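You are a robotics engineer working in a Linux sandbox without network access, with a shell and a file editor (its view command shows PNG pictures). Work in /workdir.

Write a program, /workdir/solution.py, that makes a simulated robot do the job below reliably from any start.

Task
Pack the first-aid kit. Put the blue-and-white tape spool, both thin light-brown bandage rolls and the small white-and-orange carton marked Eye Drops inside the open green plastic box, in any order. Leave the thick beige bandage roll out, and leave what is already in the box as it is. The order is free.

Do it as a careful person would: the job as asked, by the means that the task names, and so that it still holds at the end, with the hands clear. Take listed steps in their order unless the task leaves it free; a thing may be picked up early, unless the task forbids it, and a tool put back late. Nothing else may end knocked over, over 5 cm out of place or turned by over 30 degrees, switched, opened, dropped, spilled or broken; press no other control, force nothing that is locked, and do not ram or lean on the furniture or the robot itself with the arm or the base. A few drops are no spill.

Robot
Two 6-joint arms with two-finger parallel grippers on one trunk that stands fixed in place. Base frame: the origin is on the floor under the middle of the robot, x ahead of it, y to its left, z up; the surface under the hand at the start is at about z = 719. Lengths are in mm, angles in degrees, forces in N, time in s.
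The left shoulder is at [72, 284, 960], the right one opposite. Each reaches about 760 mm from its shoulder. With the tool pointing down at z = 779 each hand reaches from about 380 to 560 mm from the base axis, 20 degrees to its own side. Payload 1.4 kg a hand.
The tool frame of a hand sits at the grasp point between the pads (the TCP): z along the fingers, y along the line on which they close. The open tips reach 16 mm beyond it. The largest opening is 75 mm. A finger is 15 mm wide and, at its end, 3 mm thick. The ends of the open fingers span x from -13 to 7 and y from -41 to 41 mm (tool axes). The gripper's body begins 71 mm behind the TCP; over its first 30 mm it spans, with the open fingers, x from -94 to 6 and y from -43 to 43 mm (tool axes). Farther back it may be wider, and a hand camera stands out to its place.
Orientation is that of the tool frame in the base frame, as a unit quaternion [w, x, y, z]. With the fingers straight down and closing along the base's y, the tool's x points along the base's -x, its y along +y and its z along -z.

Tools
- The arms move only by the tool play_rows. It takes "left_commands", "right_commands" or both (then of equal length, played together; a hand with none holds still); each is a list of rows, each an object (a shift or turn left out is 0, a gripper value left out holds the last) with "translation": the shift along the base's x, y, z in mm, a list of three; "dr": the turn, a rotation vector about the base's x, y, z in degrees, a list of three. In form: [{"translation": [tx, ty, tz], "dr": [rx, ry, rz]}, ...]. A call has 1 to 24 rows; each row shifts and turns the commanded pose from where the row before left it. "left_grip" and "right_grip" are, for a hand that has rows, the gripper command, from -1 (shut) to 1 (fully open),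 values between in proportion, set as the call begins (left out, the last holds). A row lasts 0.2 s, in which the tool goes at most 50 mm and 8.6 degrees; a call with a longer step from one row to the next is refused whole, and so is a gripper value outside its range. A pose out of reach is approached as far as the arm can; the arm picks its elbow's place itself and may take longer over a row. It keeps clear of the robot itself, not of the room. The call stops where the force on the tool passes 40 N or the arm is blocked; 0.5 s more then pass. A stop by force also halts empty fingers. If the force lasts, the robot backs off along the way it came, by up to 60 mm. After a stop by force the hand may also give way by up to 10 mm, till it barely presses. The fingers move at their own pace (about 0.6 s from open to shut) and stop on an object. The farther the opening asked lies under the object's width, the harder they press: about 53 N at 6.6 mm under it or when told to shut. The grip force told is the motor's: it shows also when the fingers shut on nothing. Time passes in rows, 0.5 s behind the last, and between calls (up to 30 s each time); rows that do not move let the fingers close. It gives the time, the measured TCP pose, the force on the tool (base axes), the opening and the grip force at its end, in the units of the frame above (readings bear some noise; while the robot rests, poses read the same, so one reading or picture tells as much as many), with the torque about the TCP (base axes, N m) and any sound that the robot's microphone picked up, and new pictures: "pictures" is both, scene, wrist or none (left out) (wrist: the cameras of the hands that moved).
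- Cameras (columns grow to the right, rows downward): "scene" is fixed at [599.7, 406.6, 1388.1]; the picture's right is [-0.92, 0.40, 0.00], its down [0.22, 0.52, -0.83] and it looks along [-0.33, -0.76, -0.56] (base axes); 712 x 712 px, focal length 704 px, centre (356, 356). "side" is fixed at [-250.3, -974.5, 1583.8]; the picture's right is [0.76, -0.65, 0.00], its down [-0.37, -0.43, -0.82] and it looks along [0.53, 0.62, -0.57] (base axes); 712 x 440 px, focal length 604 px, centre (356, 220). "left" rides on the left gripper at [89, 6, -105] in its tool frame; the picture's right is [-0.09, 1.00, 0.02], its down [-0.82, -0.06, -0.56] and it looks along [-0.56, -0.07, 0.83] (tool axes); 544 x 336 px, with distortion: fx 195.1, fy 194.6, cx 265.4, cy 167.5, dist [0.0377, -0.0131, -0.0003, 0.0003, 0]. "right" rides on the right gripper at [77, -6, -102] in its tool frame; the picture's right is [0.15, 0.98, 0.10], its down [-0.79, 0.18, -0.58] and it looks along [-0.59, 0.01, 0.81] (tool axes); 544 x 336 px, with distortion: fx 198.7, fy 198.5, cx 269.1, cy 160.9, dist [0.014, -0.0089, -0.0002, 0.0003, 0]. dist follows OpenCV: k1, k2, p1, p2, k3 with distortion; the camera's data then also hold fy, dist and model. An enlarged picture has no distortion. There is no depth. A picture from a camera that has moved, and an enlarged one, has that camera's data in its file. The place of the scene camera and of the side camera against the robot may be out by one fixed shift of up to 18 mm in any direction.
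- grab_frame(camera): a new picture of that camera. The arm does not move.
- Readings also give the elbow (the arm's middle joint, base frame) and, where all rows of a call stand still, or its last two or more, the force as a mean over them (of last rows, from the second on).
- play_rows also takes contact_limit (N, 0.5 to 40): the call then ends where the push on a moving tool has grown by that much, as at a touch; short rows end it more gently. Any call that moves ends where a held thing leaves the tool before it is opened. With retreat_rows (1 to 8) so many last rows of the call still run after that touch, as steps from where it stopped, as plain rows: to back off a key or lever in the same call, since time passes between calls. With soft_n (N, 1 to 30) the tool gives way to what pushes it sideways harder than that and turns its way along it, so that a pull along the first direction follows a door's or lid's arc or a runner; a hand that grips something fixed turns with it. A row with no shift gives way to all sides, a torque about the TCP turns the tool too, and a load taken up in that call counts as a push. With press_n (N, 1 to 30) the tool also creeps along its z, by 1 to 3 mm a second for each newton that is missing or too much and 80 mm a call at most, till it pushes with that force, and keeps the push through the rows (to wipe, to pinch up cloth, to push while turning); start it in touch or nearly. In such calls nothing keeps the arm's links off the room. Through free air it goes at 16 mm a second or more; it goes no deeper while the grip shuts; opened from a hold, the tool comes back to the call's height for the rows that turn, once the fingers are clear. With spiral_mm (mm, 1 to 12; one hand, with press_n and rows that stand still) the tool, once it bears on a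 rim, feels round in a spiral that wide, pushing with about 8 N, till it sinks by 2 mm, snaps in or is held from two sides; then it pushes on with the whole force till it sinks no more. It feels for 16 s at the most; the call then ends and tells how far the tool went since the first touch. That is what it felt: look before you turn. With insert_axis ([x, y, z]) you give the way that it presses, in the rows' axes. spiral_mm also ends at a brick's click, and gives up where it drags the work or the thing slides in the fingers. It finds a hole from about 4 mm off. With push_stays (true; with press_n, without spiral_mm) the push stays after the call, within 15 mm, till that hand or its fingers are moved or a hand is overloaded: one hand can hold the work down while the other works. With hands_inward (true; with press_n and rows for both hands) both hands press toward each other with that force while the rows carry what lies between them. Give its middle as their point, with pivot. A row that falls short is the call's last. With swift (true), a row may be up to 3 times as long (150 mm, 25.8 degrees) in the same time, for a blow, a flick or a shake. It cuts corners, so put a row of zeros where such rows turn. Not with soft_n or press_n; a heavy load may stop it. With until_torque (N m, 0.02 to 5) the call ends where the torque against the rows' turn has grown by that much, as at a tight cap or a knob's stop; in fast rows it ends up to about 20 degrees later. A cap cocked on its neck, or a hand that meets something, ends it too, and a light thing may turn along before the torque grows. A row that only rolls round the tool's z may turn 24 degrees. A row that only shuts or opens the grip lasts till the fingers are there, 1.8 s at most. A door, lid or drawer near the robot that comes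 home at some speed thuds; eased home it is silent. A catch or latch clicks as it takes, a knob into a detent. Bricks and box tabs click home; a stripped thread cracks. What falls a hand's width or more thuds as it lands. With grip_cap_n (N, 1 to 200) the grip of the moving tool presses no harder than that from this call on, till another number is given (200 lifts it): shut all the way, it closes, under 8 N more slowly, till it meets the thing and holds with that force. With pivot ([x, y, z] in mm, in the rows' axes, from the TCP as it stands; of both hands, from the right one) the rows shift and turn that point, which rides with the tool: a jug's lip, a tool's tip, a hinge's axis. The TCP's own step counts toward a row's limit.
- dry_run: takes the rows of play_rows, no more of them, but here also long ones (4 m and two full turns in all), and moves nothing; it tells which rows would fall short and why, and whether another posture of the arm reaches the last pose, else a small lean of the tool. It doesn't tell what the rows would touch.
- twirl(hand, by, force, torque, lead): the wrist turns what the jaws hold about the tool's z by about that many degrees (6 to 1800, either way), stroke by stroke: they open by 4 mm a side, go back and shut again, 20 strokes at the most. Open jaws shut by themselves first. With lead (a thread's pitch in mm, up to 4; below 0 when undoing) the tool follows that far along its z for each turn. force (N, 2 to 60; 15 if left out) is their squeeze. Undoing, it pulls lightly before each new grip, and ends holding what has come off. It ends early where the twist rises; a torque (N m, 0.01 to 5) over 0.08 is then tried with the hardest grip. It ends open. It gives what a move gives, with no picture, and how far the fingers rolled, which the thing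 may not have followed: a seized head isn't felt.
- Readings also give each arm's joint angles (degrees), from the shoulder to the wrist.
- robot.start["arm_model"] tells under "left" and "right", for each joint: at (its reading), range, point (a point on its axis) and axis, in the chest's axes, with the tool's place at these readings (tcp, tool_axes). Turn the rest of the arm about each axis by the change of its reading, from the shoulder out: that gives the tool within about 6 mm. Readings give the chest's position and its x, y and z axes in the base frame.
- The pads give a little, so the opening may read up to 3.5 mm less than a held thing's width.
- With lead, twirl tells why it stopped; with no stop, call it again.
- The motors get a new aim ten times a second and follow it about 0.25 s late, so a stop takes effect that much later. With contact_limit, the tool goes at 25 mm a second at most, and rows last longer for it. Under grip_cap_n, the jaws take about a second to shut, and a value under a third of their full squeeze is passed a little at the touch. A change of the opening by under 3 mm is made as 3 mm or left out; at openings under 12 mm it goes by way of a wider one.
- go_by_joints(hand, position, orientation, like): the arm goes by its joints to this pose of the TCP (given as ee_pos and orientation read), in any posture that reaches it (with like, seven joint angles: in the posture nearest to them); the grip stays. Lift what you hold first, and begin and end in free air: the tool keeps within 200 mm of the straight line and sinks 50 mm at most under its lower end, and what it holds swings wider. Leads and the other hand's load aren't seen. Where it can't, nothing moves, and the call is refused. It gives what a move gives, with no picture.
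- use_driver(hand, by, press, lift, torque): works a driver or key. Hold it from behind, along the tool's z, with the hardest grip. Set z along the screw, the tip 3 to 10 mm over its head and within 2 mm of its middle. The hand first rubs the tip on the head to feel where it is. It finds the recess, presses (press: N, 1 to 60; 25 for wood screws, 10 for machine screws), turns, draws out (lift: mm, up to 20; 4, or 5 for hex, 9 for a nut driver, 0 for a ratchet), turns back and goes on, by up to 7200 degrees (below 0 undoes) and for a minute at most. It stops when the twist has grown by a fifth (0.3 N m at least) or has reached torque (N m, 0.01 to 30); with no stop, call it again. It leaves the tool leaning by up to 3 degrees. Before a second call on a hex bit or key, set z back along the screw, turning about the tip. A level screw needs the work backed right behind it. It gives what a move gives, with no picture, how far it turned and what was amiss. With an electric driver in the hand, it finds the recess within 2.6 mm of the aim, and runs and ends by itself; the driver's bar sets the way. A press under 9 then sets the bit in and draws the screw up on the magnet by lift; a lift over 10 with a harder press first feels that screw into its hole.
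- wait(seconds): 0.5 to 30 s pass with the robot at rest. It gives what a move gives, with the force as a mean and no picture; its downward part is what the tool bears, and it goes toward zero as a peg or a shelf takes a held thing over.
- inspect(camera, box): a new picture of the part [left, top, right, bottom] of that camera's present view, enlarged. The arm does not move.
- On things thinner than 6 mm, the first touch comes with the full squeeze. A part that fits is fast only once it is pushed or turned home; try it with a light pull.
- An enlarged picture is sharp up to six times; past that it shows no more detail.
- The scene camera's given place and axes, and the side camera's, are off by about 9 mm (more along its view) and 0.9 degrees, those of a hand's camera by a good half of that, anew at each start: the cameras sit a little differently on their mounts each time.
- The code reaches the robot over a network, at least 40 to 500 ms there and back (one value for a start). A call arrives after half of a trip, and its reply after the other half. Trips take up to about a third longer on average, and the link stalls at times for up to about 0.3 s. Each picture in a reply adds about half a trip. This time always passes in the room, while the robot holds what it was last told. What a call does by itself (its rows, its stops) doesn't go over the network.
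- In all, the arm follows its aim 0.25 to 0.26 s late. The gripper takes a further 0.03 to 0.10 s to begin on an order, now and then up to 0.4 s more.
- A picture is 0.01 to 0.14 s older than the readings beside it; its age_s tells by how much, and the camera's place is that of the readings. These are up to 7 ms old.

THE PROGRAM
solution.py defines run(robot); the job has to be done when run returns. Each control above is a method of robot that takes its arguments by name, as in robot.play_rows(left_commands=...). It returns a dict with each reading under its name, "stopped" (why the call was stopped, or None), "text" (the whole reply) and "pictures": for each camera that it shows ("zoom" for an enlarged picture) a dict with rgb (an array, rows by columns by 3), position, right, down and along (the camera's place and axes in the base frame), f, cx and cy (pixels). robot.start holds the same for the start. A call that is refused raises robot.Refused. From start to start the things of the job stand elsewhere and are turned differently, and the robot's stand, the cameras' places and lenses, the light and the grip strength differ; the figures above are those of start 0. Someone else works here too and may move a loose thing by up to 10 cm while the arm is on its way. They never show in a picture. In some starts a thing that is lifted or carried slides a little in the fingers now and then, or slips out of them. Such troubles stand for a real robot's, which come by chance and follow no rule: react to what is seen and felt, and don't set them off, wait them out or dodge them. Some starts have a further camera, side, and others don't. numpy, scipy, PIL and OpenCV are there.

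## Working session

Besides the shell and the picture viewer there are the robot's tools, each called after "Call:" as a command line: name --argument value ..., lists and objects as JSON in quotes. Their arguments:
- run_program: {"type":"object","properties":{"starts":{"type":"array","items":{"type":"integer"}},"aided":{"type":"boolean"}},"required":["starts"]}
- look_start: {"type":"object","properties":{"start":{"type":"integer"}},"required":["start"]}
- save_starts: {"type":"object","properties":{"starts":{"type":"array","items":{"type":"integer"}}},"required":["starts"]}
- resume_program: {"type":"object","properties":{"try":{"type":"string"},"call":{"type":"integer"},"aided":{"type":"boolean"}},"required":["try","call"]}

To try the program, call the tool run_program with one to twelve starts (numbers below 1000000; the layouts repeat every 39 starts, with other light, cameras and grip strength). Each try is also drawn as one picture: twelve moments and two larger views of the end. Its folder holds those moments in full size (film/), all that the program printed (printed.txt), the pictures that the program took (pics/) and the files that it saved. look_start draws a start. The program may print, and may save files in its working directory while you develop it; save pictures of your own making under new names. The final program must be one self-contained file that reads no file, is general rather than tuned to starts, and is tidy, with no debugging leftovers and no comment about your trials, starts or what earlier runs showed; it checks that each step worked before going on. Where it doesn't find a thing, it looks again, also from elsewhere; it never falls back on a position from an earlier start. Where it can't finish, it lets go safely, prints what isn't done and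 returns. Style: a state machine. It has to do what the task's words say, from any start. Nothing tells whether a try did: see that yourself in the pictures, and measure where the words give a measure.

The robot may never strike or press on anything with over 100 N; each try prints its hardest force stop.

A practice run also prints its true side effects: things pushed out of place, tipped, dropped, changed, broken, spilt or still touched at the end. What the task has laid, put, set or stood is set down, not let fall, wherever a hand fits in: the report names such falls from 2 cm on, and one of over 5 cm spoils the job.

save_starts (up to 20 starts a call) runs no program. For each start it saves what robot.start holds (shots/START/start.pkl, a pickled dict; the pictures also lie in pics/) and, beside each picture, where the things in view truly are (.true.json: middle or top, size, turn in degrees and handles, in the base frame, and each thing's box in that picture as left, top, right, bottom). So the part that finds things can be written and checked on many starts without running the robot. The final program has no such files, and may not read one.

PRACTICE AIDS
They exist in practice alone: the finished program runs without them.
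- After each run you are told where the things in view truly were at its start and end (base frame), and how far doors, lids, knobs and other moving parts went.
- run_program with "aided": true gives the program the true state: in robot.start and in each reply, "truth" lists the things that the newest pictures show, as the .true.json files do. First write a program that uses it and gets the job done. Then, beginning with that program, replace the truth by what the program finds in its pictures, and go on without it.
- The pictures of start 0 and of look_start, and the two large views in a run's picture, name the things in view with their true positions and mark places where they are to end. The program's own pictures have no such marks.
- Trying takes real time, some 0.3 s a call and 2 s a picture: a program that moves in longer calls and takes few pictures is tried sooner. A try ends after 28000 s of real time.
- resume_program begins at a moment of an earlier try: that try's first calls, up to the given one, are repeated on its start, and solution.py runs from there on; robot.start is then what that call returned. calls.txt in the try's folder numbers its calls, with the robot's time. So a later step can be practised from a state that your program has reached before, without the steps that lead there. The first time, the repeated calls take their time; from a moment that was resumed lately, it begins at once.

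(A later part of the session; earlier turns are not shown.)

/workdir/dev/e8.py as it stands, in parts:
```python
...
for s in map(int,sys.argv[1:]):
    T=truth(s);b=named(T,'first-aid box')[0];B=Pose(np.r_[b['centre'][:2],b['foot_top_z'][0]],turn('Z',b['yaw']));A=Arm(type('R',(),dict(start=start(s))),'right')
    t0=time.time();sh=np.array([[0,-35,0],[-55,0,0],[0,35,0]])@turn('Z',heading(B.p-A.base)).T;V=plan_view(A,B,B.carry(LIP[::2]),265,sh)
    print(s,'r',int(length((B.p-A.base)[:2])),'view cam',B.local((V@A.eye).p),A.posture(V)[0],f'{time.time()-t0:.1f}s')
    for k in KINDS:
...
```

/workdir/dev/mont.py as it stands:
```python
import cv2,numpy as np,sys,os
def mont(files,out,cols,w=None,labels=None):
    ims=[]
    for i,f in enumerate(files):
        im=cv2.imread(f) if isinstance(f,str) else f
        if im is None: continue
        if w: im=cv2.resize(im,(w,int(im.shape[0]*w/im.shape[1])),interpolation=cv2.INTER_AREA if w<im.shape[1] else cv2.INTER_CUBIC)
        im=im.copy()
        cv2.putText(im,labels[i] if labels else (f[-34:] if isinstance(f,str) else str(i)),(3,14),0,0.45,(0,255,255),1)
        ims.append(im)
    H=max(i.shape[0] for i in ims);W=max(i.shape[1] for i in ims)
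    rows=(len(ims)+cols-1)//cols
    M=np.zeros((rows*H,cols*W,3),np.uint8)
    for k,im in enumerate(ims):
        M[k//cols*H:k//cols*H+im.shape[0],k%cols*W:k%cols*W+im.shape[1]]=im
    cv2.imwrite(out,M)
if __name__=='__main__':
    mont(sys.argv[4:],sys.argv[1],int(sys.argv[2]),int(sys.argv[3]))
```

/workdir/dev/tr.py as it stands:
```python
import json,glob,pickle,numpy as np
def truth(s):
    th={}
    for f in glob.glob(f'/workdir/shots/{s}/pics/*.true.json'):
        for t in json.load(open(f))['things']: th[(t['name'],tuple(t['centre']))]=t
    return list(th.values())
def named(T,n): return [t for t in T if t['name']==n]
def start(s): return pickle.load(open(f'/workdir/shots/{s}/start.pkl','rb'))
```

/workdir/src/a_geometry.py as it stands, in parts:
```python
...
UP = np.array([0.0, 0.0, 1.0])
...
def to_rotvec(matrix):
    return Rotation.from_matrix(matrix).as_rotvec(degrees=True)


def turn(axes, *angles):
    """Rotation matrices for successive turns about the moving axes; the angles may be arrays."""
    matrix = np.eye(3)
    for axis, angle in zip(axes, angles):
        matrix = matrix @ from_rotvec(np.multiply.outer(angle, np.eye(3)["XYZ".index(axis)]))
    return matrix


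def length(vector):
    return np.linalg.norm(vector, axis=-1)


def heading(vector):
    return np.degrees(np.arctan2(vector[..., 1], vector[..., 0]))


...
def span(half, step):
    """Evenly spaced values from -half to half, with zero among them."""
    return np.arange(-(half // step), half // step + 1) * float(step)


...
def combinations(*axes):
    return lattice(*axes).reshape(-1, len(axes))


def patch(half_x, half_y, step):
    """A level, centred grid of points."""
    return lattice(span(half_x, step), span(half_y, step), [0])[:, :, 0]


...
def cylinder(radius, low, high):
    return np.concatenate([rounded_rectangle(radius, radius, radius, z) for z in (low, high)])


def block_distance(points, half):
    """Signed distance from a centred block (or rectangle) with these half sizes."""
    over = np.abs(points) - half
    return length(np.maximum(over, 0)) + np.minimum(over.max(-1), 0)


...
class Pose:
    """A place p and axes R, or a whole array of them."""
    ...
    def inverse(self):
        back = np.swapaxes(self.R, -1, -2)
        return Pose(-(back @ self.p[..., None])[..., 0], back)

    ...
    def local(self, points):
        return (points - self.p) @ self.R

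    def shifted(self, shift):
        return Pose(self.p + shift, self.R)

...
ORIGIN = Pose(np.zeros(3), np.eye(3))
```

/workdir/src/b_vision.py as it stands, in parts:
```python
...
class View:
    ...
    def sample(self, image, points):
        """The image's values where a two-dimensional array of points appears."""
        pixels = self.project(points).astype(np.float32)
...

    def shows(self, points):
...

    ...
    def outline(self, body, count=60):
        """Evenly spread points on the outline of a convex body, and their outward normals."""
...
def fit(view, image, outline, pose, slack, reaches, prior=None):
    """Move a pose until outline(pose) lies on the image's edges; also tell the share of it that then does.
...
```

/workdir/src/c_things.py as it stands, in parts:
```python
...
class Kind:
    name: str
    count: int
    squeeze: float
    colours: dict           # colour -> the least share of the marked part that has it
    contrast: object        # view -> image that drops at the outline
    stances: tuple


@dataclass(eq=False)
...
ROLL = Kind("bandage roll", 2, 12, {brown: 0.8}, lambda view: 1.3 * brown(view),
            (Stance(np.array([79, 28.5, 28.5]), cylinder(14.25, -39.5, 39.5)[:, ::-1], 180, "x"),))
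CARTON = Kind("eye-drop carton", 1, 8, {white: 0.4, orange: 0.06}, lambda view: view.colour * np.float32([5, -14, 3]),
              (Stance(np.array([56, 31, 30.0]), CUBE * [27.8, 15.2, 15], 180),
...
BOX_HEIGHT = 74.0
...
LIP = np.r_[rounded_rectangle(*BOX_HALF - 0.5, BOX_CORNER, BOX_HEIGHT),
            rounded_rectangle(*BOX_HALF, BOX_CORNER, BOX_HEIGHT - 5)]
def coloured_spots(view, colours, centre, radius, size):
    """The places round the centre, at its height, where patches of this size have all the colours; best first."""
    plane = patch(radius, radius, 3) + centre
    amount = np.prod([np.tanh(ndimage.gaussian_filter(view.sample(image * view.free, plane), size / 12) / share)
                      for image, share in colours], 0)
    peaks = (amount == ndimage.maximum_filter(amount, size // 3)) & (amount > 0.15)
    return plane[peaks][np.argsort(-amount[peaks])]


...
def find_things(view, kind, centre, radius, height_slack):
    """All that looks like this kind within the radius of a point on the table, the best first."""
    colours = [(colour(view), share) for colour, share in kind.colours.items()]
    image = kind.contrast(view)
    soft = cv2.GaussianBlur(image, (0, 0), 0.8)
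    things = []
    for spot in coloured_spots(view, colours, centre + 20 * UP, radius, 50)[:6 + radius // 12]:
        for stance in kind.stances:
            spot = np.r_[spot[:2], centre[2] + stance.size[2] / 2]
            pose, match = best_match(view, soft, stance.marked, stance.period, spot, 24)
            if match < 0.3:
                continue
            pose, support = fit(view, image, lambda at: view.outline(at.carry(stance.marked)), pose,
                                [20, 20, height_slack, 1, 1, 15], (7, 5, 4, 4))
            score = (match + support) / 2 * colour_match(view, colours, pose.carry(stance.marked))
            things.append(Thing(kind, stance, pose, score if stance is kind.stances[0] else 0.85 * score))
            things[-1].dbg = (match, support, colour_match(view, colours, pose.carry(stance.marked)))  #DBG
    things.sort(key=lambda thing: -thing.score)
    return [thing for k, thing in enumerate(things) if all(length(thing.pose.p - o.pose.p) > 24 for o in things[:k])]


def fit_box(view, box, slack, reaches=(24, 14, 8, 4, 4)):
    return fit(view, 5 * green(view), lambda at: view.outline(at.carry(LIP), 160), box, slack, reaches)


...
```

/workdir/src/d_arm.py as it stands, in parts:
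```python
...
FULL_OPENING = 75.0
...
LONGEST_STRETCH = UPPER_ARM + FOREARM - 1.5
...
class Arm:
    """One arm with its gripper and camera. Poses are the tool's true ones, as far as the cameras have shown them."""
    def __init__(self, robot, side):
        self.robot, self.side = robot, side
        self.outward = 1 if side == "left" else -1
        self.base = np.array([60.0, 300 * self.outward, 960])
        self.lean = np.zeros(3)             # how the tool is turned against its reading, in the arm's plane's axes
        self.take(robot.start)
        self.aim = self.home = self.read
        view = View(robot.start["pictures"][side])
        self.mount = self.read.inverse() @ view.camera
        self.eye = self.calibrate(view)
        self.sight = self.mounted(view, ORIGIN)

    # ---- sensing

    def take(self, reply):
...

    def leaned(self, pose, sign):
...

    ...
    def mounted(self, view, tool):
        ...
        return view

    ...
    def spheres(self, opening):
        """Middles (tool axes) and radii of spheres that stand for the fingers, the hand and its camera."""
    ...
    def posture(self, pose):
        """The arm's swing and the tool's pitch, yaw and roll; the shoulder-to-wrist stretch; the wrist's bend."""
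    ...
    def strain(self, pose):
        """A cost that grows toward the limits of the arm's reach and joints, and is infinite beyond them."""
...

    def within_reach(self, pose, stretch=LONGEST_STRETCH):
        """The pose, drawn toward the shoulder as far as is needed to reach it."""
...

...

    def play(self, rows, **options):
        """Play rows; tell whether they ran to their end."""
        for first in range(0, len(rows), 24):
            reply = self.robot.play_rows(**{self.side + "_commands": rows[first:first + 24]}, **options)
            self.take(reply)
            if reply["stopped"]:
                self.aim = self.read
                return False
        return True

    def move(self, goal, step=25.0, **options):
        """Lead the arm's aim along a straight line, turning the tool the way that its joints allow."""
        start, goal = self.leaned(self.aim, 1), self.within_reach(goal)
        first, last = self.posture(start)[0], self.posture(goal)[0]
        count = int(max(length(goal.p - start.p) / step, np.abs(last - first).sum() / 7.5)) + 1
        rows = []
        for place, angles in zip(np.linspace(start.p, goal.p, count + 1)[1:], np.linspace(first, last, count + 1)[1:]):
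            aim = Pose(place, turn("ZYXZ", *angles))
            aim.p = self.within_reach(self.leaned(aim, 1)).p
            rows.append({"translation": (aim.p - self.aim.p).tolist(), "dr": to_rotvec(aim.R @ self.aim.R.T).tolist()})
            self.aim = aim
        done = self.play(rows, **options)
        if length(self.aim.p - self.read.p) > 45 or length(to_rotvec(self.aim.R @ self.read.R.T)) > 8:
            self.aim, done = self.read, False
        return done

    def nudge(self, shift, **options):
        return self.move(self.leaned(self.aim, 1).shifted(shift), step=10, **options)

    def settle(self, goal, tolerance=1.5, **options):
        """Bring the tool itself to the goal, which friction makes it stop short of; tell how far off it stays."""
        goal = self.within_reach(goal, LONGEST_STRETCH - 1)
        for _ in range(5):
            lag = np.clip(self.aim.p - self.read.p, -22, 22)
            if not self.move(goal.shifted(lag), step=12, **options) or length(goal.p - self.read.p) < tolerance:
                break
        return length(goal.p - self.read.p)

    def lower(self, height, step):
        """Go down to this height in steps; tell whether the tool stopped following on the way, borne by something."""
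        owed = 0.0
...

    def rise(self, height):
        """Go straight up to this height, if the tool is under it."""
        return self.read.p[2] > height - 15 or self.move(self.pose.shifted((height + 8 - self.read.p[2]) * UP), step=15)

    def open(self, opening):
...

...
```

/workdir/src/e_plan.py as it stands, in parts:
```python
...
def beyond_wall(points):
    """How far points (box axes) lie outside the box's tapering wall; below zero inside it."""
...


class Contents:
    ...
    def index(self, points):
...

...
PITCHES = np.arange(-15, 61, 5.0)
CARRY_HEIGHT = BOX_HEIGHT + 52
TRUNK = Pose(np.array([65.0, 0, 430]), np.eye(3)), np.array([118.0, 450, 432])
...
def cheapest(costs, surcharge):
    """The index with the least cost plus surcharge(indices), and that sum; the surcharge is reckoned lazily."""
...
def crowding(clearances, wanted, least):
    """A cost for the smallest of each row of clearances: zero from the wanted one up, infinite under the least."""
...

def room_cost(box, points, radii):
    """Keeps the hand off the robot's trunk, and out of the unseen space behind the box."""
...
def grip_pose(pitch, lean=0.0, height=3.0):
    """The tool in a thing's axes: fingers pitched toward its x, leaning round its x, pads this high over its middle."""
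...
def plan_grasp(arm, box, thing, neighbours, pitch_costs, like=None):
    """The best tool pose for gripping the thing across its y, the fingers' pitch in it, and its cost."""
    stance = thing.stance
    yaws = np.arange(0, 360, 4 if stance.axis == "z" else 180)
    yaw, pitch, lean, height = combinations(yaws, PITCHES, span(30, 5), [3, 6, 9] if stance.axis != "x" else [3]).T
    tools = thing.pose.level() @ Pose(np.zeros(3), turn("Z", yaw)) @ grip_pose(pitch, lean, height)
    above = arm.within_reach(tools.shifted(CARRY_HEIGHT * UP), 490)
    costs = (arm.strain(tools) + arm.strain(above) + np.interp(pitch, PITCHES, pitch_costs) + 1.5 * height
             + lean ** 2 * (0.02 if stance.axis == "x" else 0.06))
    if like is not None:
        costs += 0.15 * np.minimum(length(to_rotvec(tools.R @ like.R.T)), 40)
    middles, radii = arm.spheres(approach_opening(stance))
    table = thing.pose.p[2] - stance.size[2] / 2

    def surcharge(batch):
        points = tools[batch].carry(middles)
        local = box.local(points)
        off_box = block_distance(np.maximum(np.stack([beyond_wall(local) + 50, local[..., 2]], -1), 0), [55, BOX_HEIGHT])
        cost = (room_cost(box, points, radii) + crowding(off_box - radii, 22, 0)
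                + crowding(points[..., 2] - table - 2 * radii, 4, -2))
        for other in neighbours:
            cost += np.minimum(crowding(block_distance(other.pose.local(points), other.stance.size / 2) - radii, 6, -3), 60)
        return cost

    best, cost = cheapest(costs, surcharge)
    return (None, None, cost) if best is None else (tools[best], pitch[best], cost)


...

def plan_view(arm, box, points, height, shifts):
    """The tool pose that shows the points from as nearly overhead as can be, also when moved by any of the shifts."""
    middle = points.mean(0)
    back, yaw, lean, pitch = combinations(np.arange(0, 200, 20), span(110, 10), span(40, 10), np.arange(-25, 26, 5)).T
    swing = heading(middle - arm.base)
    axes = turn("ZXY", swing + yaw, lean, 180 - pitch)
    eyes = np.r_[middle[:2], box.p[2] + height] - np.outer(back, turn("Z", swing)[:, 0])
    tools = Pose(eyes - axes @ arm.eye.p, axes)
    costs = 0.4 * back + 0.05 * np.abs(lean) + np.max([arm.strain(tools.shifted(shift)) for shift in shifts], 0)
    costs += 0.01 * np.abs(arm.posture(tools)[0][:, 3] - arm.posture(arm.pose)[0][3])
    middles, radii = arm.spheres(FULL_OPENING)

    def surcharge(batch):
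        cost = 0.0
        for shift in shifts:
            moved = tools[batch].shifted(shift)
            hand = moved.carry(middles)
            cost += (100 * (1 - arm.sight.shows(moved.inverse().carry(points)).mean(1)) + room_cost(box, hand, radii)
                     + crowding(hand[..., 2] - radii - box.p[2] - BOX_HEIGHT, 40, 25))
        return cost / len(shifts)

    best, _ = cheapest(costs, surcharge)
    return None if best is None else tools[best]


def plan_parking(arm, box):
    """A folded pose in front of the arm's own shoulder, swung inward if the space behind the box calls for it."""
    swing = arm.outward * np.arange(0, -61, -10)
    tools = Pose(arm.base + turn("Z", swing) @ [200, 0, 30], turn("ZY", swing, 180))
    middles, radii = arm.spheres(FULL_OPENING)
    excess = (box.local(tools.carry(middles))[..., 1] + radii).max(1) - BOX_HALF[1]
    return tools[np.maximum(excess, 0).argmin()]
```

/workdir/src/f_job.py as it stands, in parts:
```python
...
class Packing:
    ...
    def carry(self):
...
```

View /workdir/view/a.png

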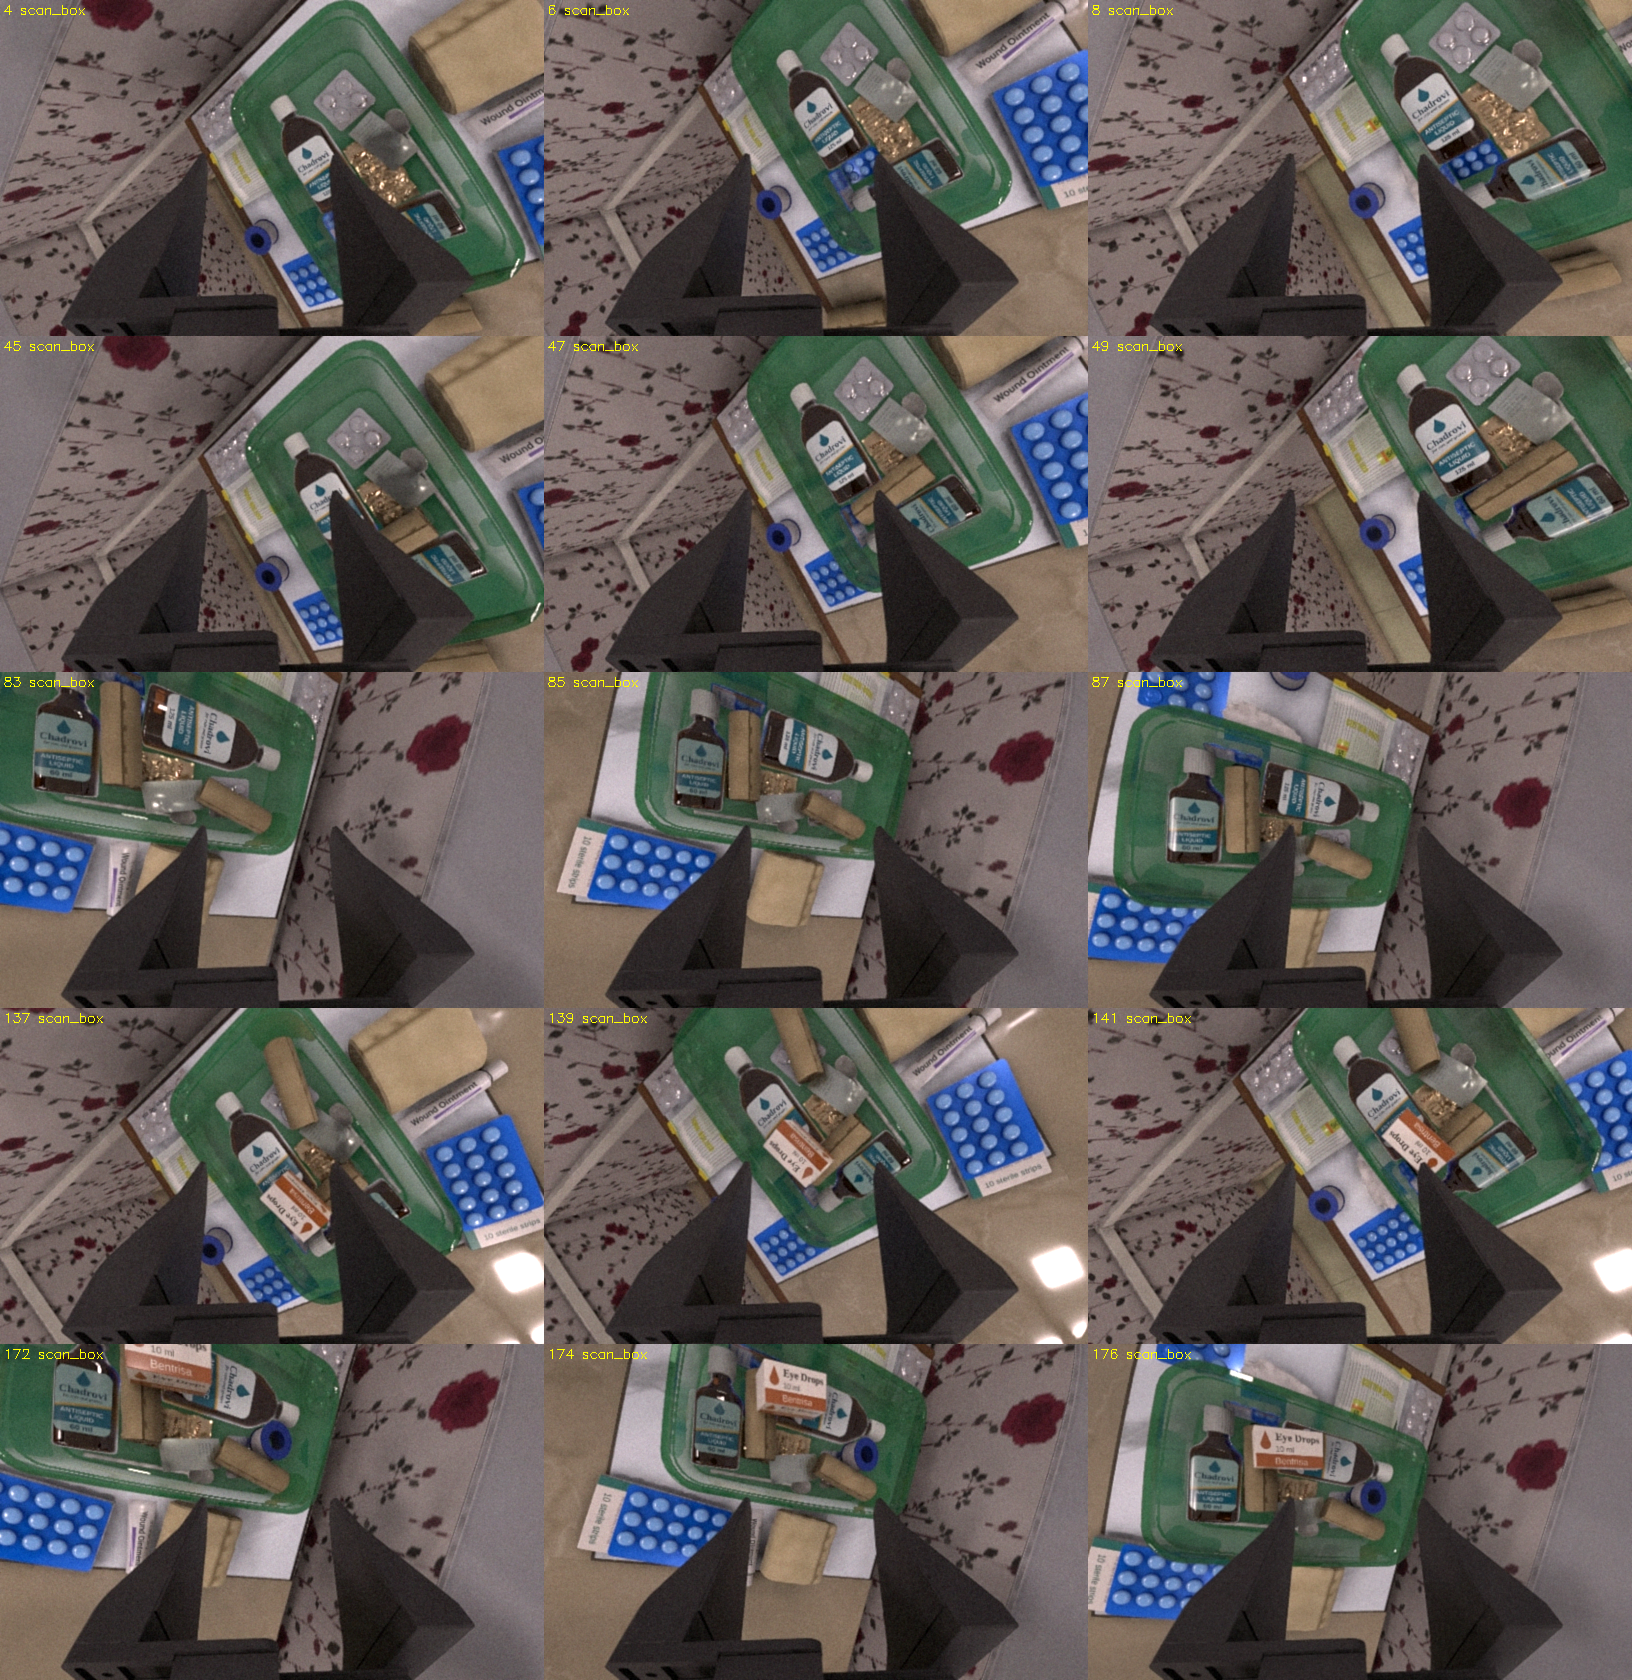

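```bash
cd /workdir; nproc; python - <<'E'
import sys;sys.path.insert(0,'dev')
from lib import *
R=np.array([60,-300]);L=np.array([60,300])
for s in range(20):
    T=truth(s);b=named(T,'first-aid box')[0];f=lambda t:f"({t['centre'][0]:.0f},{t['centre'][1]:.0f}) R{length(np.array(t['centre'][:2])-R):.0f} L{length(np.array(t['centre'][:2])-L):.0f}"
    print(s,'box',f(b),'skew',round(b['yaw']+90-heading(np.array(b['centre'][:2])-R)),'| spool',f(named(T,'tape spool')[0]),'| carton',f(named(T,'eye drop carton')[0]),'side' in start(s)['pictures'])
E
cd dev; python e8.py 2 15
```

```text
2
0 box (542,-437) R501 L881 skew -31 | spool (626,-309) R566 L831 | carton (343,-101) R346 L491 True
1 box (587,-453) R549 L919 skew -32 | spool (685,-350) R627 L902 | carton (254,-202) R217 L538 True
2 box (478,13) R522 L507 skew 15 | spool (340,92) R482 L349 | carton (236,-338) R180 L662 True
3 box (570,-387) R517 L856 skew -35 | spool (655,-240) R598 L804 | carton (374,-228) R322 L614 True
4 box (643,-351) R585 L874 skew -35 | spool (706,-231) R650 L836 | carton (463,-67) R466 L545 True
5 box (591,-375) R536 L859 skew -35 | spool (668,-245) R610 L817 | carton (354,-253) R298 L626 True
6 box (605,-428) R560 L909 skew -35 | spool (692,-308) R632 L877 | carton (506,-161) R467 L641 True
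7 box (598,-379) R544 L866 skew -34 | spool (662,-241) R605 L809 | carton (313,-28) R371 L414 True
8 box (649,-366) R593 L889 skew -32 | spool (708,-222) R653 L832 | carton (372,-273) R313 L652 True
9 box (624,-364) R568 L871 skew -37 | spool (707,-238) R650 L841 | carton (430,-172) R392 L600 True
10 box (635,-375) R580 L887 skew -35 | spool (730,-243) R672 L862 | carton (318,-115) R317 L489 True
11 box (596,-405) R546 L886 skew -31 | spool (675,-277) R615 L843 | carton (304,-101) R315 L469 True
12 box (633,-338) R574 L858 skew -34 | spool (706,-198) R654 L816 | carton (350,-27) R398 L437 True
13 box (640,-372) R584 L888 skew -38 | spool (706,-255) R648 L852 | carton (357,-7) R417 L427 True
14 box (603,-435) R560 L914 skew -36 | spool (709,-326) R650 L902 | carton (376,-104) R372 L513 True
15 box (659,-261) R600 L821 skew -42 | spool (741,-122) R704 L801 | carton (447,-57) R457 L527 True
16 box (600,-354) R543 L848 skew -38 | spool (691,-239) R634 L830 | carton (512,-51) R516 L572 True
17 box (647,-387) R593 L904 skew -34 | spool (730,-250) R672 L867 | carton (541,-53) R541 L597 True
18 box (617,-440) R574 L926 skew -34 | spool (705,-299) R645 L880 | carton (474,-119) R452 L589 True
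19 box (577,-470) R544 L927 skew -31 | spool (649,-361) R592 L885 | carton (367,-287) R307 L662 True
2 r 522 view cam [   0.0   14.3  265.0] [ 51.8 158.3  18.1 -95.3] 0.1s
    band pitch -15 lean -10 grasp 12 place 12 (array([ -8.0, -70.0,  44.2]), 0, 9) 1.5s
    band pitch 10 lean 5 grasp 5 place 2 (array([ 16.0, -15.0,  20.2]), 89, 0) 1.5s
    eye- pitch -15 lean 0 grasp 46 place 11 (array([-16.0, -70.0,  45.0]), 9, 5) 1.2s
    tape pitch 40 lean 0 grasp 5 place -0 (array([ 16.0,  75.0,  19.0]), 70, 0) 2.1s
15 r 600 view cam [ 26.2 -16.0 265.0] [ 17.8 148.1  22.4 -94.7] 0.1s
    band pitch 30 lean 0 grasp 5 place 5 (array([ 20.0, -10.0,  20.2]), 80, 0) 1.8s
    band pitch 20 lean -5 grasp 6 place 7 (array([ 12.0, -70.0,  44.3]), 180, 0) 1.9s
    eye- pitch 30 lean 0 grasp 4 place 3 (array([ 20.0, -20.0,  21.0]), 80, 0) 1.2s
    tape spool NO GRASP
```

```bash
cd /workdir; cat > dev/e12.py <<'E'
from lib import *
s=15
T=truth(s);b=named(T,'first-aid box')[0];B=Pose(np.r_[b['centre'][:2],b['foot_top_z'][0]],turn('Z',b['yaw']));A=Arm(type('R',(),dict(start=start(s))),'right')
print([(j['range']) for j in start(s)['arm_model']['right']['joints']] if 'joints' in start(s)['arm_model']['right'] else start(s)['arm_model']['right'])
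t=named(T,'tape spool')[0];P=np.array(t['centre']);print(B.local(P),B.p)
sw=heading(P-A.base)
yaw,pitch,lean,h=combinations(np.arange(-120,121,4),np.arange(-20,62,2),span(44,4),[3,6,9,12]).T
tools=Pose(P,turn('Z',sw))@Pose(np.zeros(3),turn('Z',yaw))@grip_pose(pitch,lean,h)
ang,st,bend=A.posture(tools);ok=(st<540)&(abs(ang[:,3])<115)
tools=tools[ok];yaw,pitch,lean,h,st,ang=[a[ok] for a in(yaw,pitch,lean,h,st,ang)]
m,r=A.spheres(50);pts=tools.carry(m);local=B.local(pts)
ob=(block_distance(np.maximum(np.stack([beyond_wall(local)+50,local[...,2]],-1),0),[55,BOX_HEIGHT])-r).min(1);ot=(local[...,2]-r).min(1)
for L in(0,8,16,24,32,44):
  for cb in(0,6):
    g=np.where((ob>cb)&(ot>1)&(abs(lean)<=L))[0]
    if len(g): k=g[st[g].argmin()];print(L,cb,'stretch',st[k].round(1),'yaw',yaw[k],'pitch',pitch[k],'lean',lean[k],'h',h[k],'box',ob[k].round(),'table',ot[k].round(),ang[k])
E
cd dev; python e12.py; cd ..; python - <<'E'
import cv2
im=cv2.imread('/workdir/shots/15/pics/000_scene.png');im2=cv2.imread('/workdir/shots/15/pics/000_right.png')
import numpy as np
a=cv2.resize(im[280:616,0:400],(600,504));b=cv2.resize(im2,(816,504))
cv2.imwrite('/workdir/view/a.png',np.clip(np.hstack([a,b])*1.3,0,255))
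E
```

```text
{'at': [11.92, 7.44, 0.0, 95.78, 76.66, 89.65, 11.97], 'range': [[-148.0, 173.0], [-88.0, 118.0], [0.0, 0.0], [2.0, 175.0], [-88.0, 88.0], [2.0, 178.0], [-118.0, 118.0]], 'point': [[60.0, -300.0, -40.9], [79.6, -295.8, 0.0], [79.6, -295.8, 0.0], [113.0, -288.8, 261.8], [359.8, -236.7, 264.2], [398.6, -228.5, 190.2], [360.0, -236.4, 154.9]], 'axis': [[0.0, 0.0, 1.0], [-0.2066, 0.9784, 0.0], [0.0, 0.0, 0.0], [-0.2066, 0.9784, 0.0], [-0.2066, 0.9784, 0.0], [-0.9784, -0.2066, -0.002], [0.0007, 0.0064, -1.0]], 'slides': [False, False, False, False, False, False, False], 'tcp': [316.1, -235.6, 23.8], 'tool_axes': [[-1.0, 0.0008, -0.0007], [0.0008, 1.0, 0.0064], [0.0007, 0.0064, -1.0]]}
[-160.0  -21.0   13.0] [ 659.0 -261.0  720.0]
0 0 stretch 519.1 yaw -12.0 pitch 52.0 lean 0.0 h 12.0 box 1.0 table 2.0 [  16.9  128.9   11.2    8.9]
0 6 stretch 529.6 yaw -24.0 pitch 52.0 lean 0.0 h 12.0 box 7.0 table 2.0 [  18.9  131.6   21.9   18.3]
8 0 stretch 519.0 yaw -24.0 pitch 52.0 lean 8.0 h 12.0 box 2.0 table 2.0 [  17.3  129.4   16.1   22.9]
8 6 stretch 524.9 yaw -12.0 pitch 52.0 lean -8.0 h 12.0 box 7.0 table 3.0 [  18.7  129.7   17.4    3.9]
16 0 stretch 510.8 yaw -28.0 pitch 52.0 lean 16.0 h 12.0 box 1.0 table 1.0 [  16.4  127.6   14.1   30.6]
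16 6 stretch 516.6 yaw -36.0 pitch 52.0 lean 16.0 h 12.0 box 8.0 table 1.0 [  17.9  129.5   21.6   36.9]
24 0 stretch 501.4 yaw -32.0 pitch 52.0 lean 24.0 h 12.0 box 1.0 table 1.0 [  15.7  125.2   12.7   38.3]
24 6 stretch 509.7 yaw -36.0 pitch 52.0 lean 20.0 h 12.0 box 6.0 table 1.0 [  17.2  127.7   19.1   39.0]
32 0 stretch 501.4 yaw -32.0 pitch 52.0 lean 24.0 h 12.0 box 1.0 table 1.0 [  15.7  125.2   12.7   38.3]
32 6 stretch 509.7 yaw -36.0 pitch 52.0 lean 20.0 h 12.0 box 6.0 table 1.0 [  17.2  127.7   19.1   39.0]
44 0 stretch 501.4 yaw -32.0 pitch 52.0 lean 24.0 h 12.0 box 1.0 table 1.0 [  15.7  125.2   12.7   38.3]
44 6 stretch 509.7 yaw -36.0 pitch 52.0 lean 20.0 h 12.0 box 6.0 table 1.0 [  17.2  127.7   19.1   39.0][ WARN:0@0.031] global loadsave.cpp:1063 imwrite_ Unsupported depth image for selected encoder is fallbacked to CV_8U.
```

View /workdir/view/a.png

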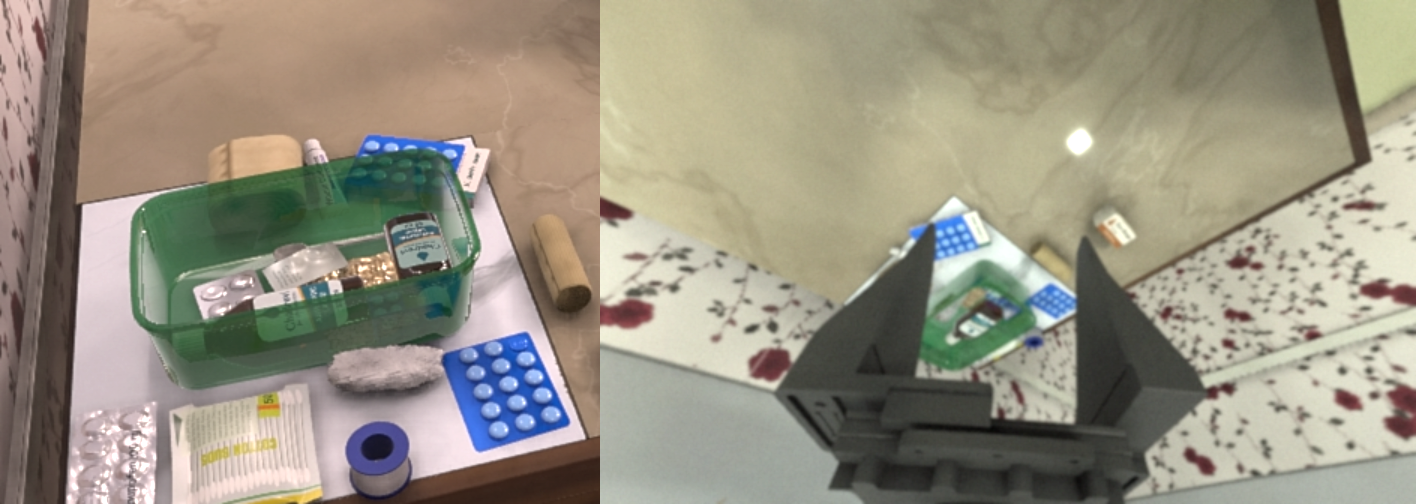

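```bash
cd /workdir; cp -r src /tmp/src_ctx2; cat > dev/ed.py <<'E'
def sub(f,*pairs):
    p='/workdir/src/'+f;s=open(p).read()
    for a,b in zip(pairs[::2],pairs[1::2]):
        if isinstance(a,tuple):
            i=s.index(a[0]);j=s.index(a[1],i+1) if a[1] else len(s);s=s[:i]+b+s[j:]
        else:
            assert s.count(a)==1,(s.count(a),a);s=s.replace(a,b)
    open(p,'w').write(s)
E
cd dev; python - <<'E'
from ed import sub
sub('c_things.py',
'np.array([79, 28.5, 28.5]), cylinder(14.25, -39.5, 39.5)','np.array([79, 28, 28.0]), cylinder(14, -39.5, 39.5)',
'"eye-drop carton", 1, 8,','"eye-drop carton", 1, 7,',
'''    amount = np.prod([np.tanh(ndimage.gaussian_filter(view.sample(image * view.free, plane), size / 12) / share)
                      for image, share in colours], 0)
''','''    flats = [view.sample(image * view.free, plane) / share for image, share in colours]
    amount = np.prod([np.tanh(ndimage.gaussian_filter(flat, size / 12, mode="constant")) for flat in flats], 0)
''',
'in coloured_spots(view, colours, centre + 20 * UP, radius, 50)[:6 + radius // 12]:','in [centre, *coloured_spots(view, colours, centre + 20 * UP, radius, 50)[:6 + radius // 12]]:',
'stance.period, spot, 24)','stance.period, spot, max(24, 0.46 * stance.size[0]))',
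'''def fit_box(''','''def refine(view, thing):
    """The thing's pose, fitted to a close picture in which it must show nearly where expected, and how well it fits."""
    image = np.dstack([thing.kind.contrast(view)] + [view.light * gain for gain in thing.kind.shading])
    return fit(view, image, lambda at: view.outline(at.carry(thing.stance.marked)), thing.pose,
               [1.5, 3, 1.5, 1, 1, 2], (7, 5, 3, 3))


def fit_box(''',
'''    stances: tuple
''','''    stances: tuple
    shading: tuple = ()     # gains with which brightness marks the outline from close by
''',
'180, "x"),))','180, "x"),), (2, -2))')
sub('d_arm.py',
'''        self.sight = self.mounted(view, ORIGIN)
''','''        self.sight = self.mounted(view, ORIGIN)
        self.sight.free = ndimage.minimum_filter(view.free, 15, mode="constant")
''',
('    def play(','    def rise('),'''    def play(self, rows, **options):
        """Play rows; tell whether they ran to their end."""
        for first in range(0, len(rows), 24):
            reply = self.robot.play_rows(**{self.side + "_commands": rows[first:first + 24]}, **options)
            self.take(reply)
            if reply["stopped"]:
                self.aim = self.read
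                return False
        return True

    def move(self, goal, step=25.0):
        """Ease the arm's aim along a straight line, turning the tool the way that its joints allow."""
        start, goal = self.leaned(self.aim, 1), self.within_reach(goal)
        first, last = self.posture(start)[0], self.posture(goal)[0]
        count = int(max(length(goal.p - start.p) / step, np.abs(last - first).sum() / 5.3)) + 3
        rows = []
        for share in np.sin(np.linspace(0, np.pi / 2, count + 1)[1:]) ** 2:
            aim = Pose(start.p + share * (goal.p - start.p), turn("ZYXZ", *first + share * (last - first)))
            aim.p = self.within_reach(self.leaned(aim, 1)).p
            rows.append({"translation": (aim.p - self.aim.p).tolist(), "dr": to_rotvec(aim.R @ self.aim.R.T).tolist()})
            self.aim = aim
        done = self.play(rows)
        if length(self.aim.p - self.read.p) > 45 or length(to_rotvec(self.aim.R @ self.read.R.T)) > 8:
            self.aim, done = self.read, False
        return done

    def nudge(self, shift):
        return self.move(self.leaned(self.aim, 1).shifted(shift), step=5)

    def settle(self, goal, tolerance):
        """Bring the tool itself to the goal, which friction makes it stop short of; its height may be less exact."""
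        goal = self.within_reach(goal, LONGEST_STRETCH - 1)
        done = self.move(goal, step=10)
        for _ in range(5):
            error = goal.p - self.read.p
            error[2] -= np.clip(error[2], -12, 4)
            if not done or length(error) < tolerance:
                break
            done = self.nudge(0.9 * error)
        return done

    def lower(self, goal, step):
        """Steer down to a point in steps; tell whether it got there, rather than being borne by something first."""
        owed = 0.0
        while self.read.p[2] > goal[2] + 1:
            before = self.read.p[2]
            asked = np.clip(0.8 * (before - goal[2]), 2, step)
            if not self.nudge(np.r_[np.clip(0.6 * (goal - self.read.p)[:2], -0.4 * step, 0.4 * step), -asked]):
                return False
            owed = max(0.8 * owed + asked - (before - self.read.p[2]), 0)
            if owed > 3 + step / 3:
                return False
        return True

''')
sub('e_plan.py',
'CARRY_HEIGHT = BOX_HEIGHT + 52','CARRY_HEIGHT = BOX_HEIGHT + 62',
'''    yaw, pitch, lean, height = combinations(yaws, PITCHES, span(30, 5), [3, 6, 9] if stance.axis != "x" else [3]).T
''','''    heights = [3] if stance.axis == "x" else [3, 7, 11]
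    yaw, pitch, lean, height = combinations(yaws, np.arange(PITCHES[0], PITCHES[-1], 2.5), span(30, 5), heights).T
''',
'crowding(points[..., 2] - table - 2 * radii, 4, -2))','crowding((points[..., 2] - table - radii) / (1 + radii / 4), 4, 0))',
('def plan_view','def plan_parking'),'''def plan_views(arm, box, points, height, orbits):
    """Tool poses that all show the points from high up, swung round them by the orbits (sideways and outward)."""
    middle = points.mean(0)
    swing = heading(middle - arm.base)
    swings = [turn("ZXYZ", swing, sideways, outward, -swing) for sideways, outward in orbits]
    swings = [Pose(middle - axes @ middle, axes) for axes in swings]
    back, aside, yaw, lean, pitch = combinations(np.arange(0, 240, 30), span(30, 30), span(105, 15), span(30, 10),
                                                 np.arange(-30, 36, 5)).T
    axes = turn("ZXY", swing + yaw, lean, 180 - pitch)
    eyes = np.r_[middle[:2], box.p[2] + height] + np.c_[-back, aside] @ turn("Z", swing).T[:2]
    tools = Pose(eyes - axes @ arm.eye.p, axes)
    costs = (0.15 * length((eyes - middle) @ box.R * [2, 1, 0]) + 0.05 * np.abs(lean) + 0.05 * np.abs(yaw)
             + np.max([arm.strain(swung @ tools) for swung in swings], 0))
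    middles, radii = arm.spheres(FULL_OPENING)

    def surcharge(batch):
        cost = 0.0
        for swung in swings:
            moved = swung @ tools[batch]
            hand = moved.carry(middles)
            cost += (300 * (1 - arm.sight.shows(moved.inverse().carry(points)).mean(1)) + room_cost(box, hand, radii)
                     + crowding(hand[..., 2] - radii - box.p[2] - BOX_HEIGHT, 50, 35))
        return cost / len(swings)

    best, _ = cheapest(costs, surcharge)
    return [] if best is None else [swung @ tools[best] for swung in swings]


''')
E
cat > e13.py <<'E'
from lib import *
INS=np.r_[patch(52,96,24).reshape(-1,3)+20*UP,LIP[:28:3]]
for s in map(int,sys.argv[2:]):
    T=truth(s);b=named(T,'first-aid box')[0];B=Pose(np.r_[b['centre'][:2],b['foot_top_z'][0]],turn('Z',b['yaw']));A=Arm(type('R',(),dict(start=start(s))),'right')
    t0=time.time();V=plan_views(A,B,B.carry(INS),float(sys.argv[1]),[(8,0),(0,-12),(-8,0)])
    print(s,[(B.local((v@A.eye).p).round(),A.posture(v)[0][1:].round(),round(A.sight.shows(v.inverse().carry(B.carry(INS))[None]).mean()*100)) for v in V[::2]],f'{time.time()-t0:.1f}s')
E
for h in 265 300; do python e13.py $h 0 2 8 15 | sed 's/array//g; s/\.0//g; s/  */ /g'; done
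```

```text
0 [(([ 74, -60, 263]), ([161, 16, -38]), 100), (([ 18, -94, 263]), ([167, 34, -33]), 96)] 0.3s
2 [(([ 31, -9, 263]), ([158, 6, -91]), 98), (([-32, 8, 263]), ([163, 23, -89]), 100)] 0.1s
8 [(([ 97, -152, 267]), ([154, 18, -15]), 100), (([ 41, -186, 259]), ([159, 36, -11]), 98)] 0.2s
15 [(([146, -71, 259]), ([148, 8, -33]), 100), (([ 97, -114, 267]), ([150, 27, -32]), 100)] 0.2s
0 [(([ 63, -32, 297]), ([162, 19, -49]), 100), (([ -1, -71, 297]), ([169, 36, -43]), 96)] 0.2s
2 [(([ 36, -10, 297]), ([158, 6, -92]), 100), (([-36, 10, 297]), ([163, 24, -88]), 100)] 0.1s
8 [(([ 69, -98, 302]), ([166, 22, -71]), 100), (([ 5, -138, 293]), ([175, 38, -64]), 100)] 0.1s
15 [(([ 46, -40, 302]), ([162, -33, 91]), 95), (([-10, -90, 293]), ([157, -15, 93]), 96)] 0.1s
```

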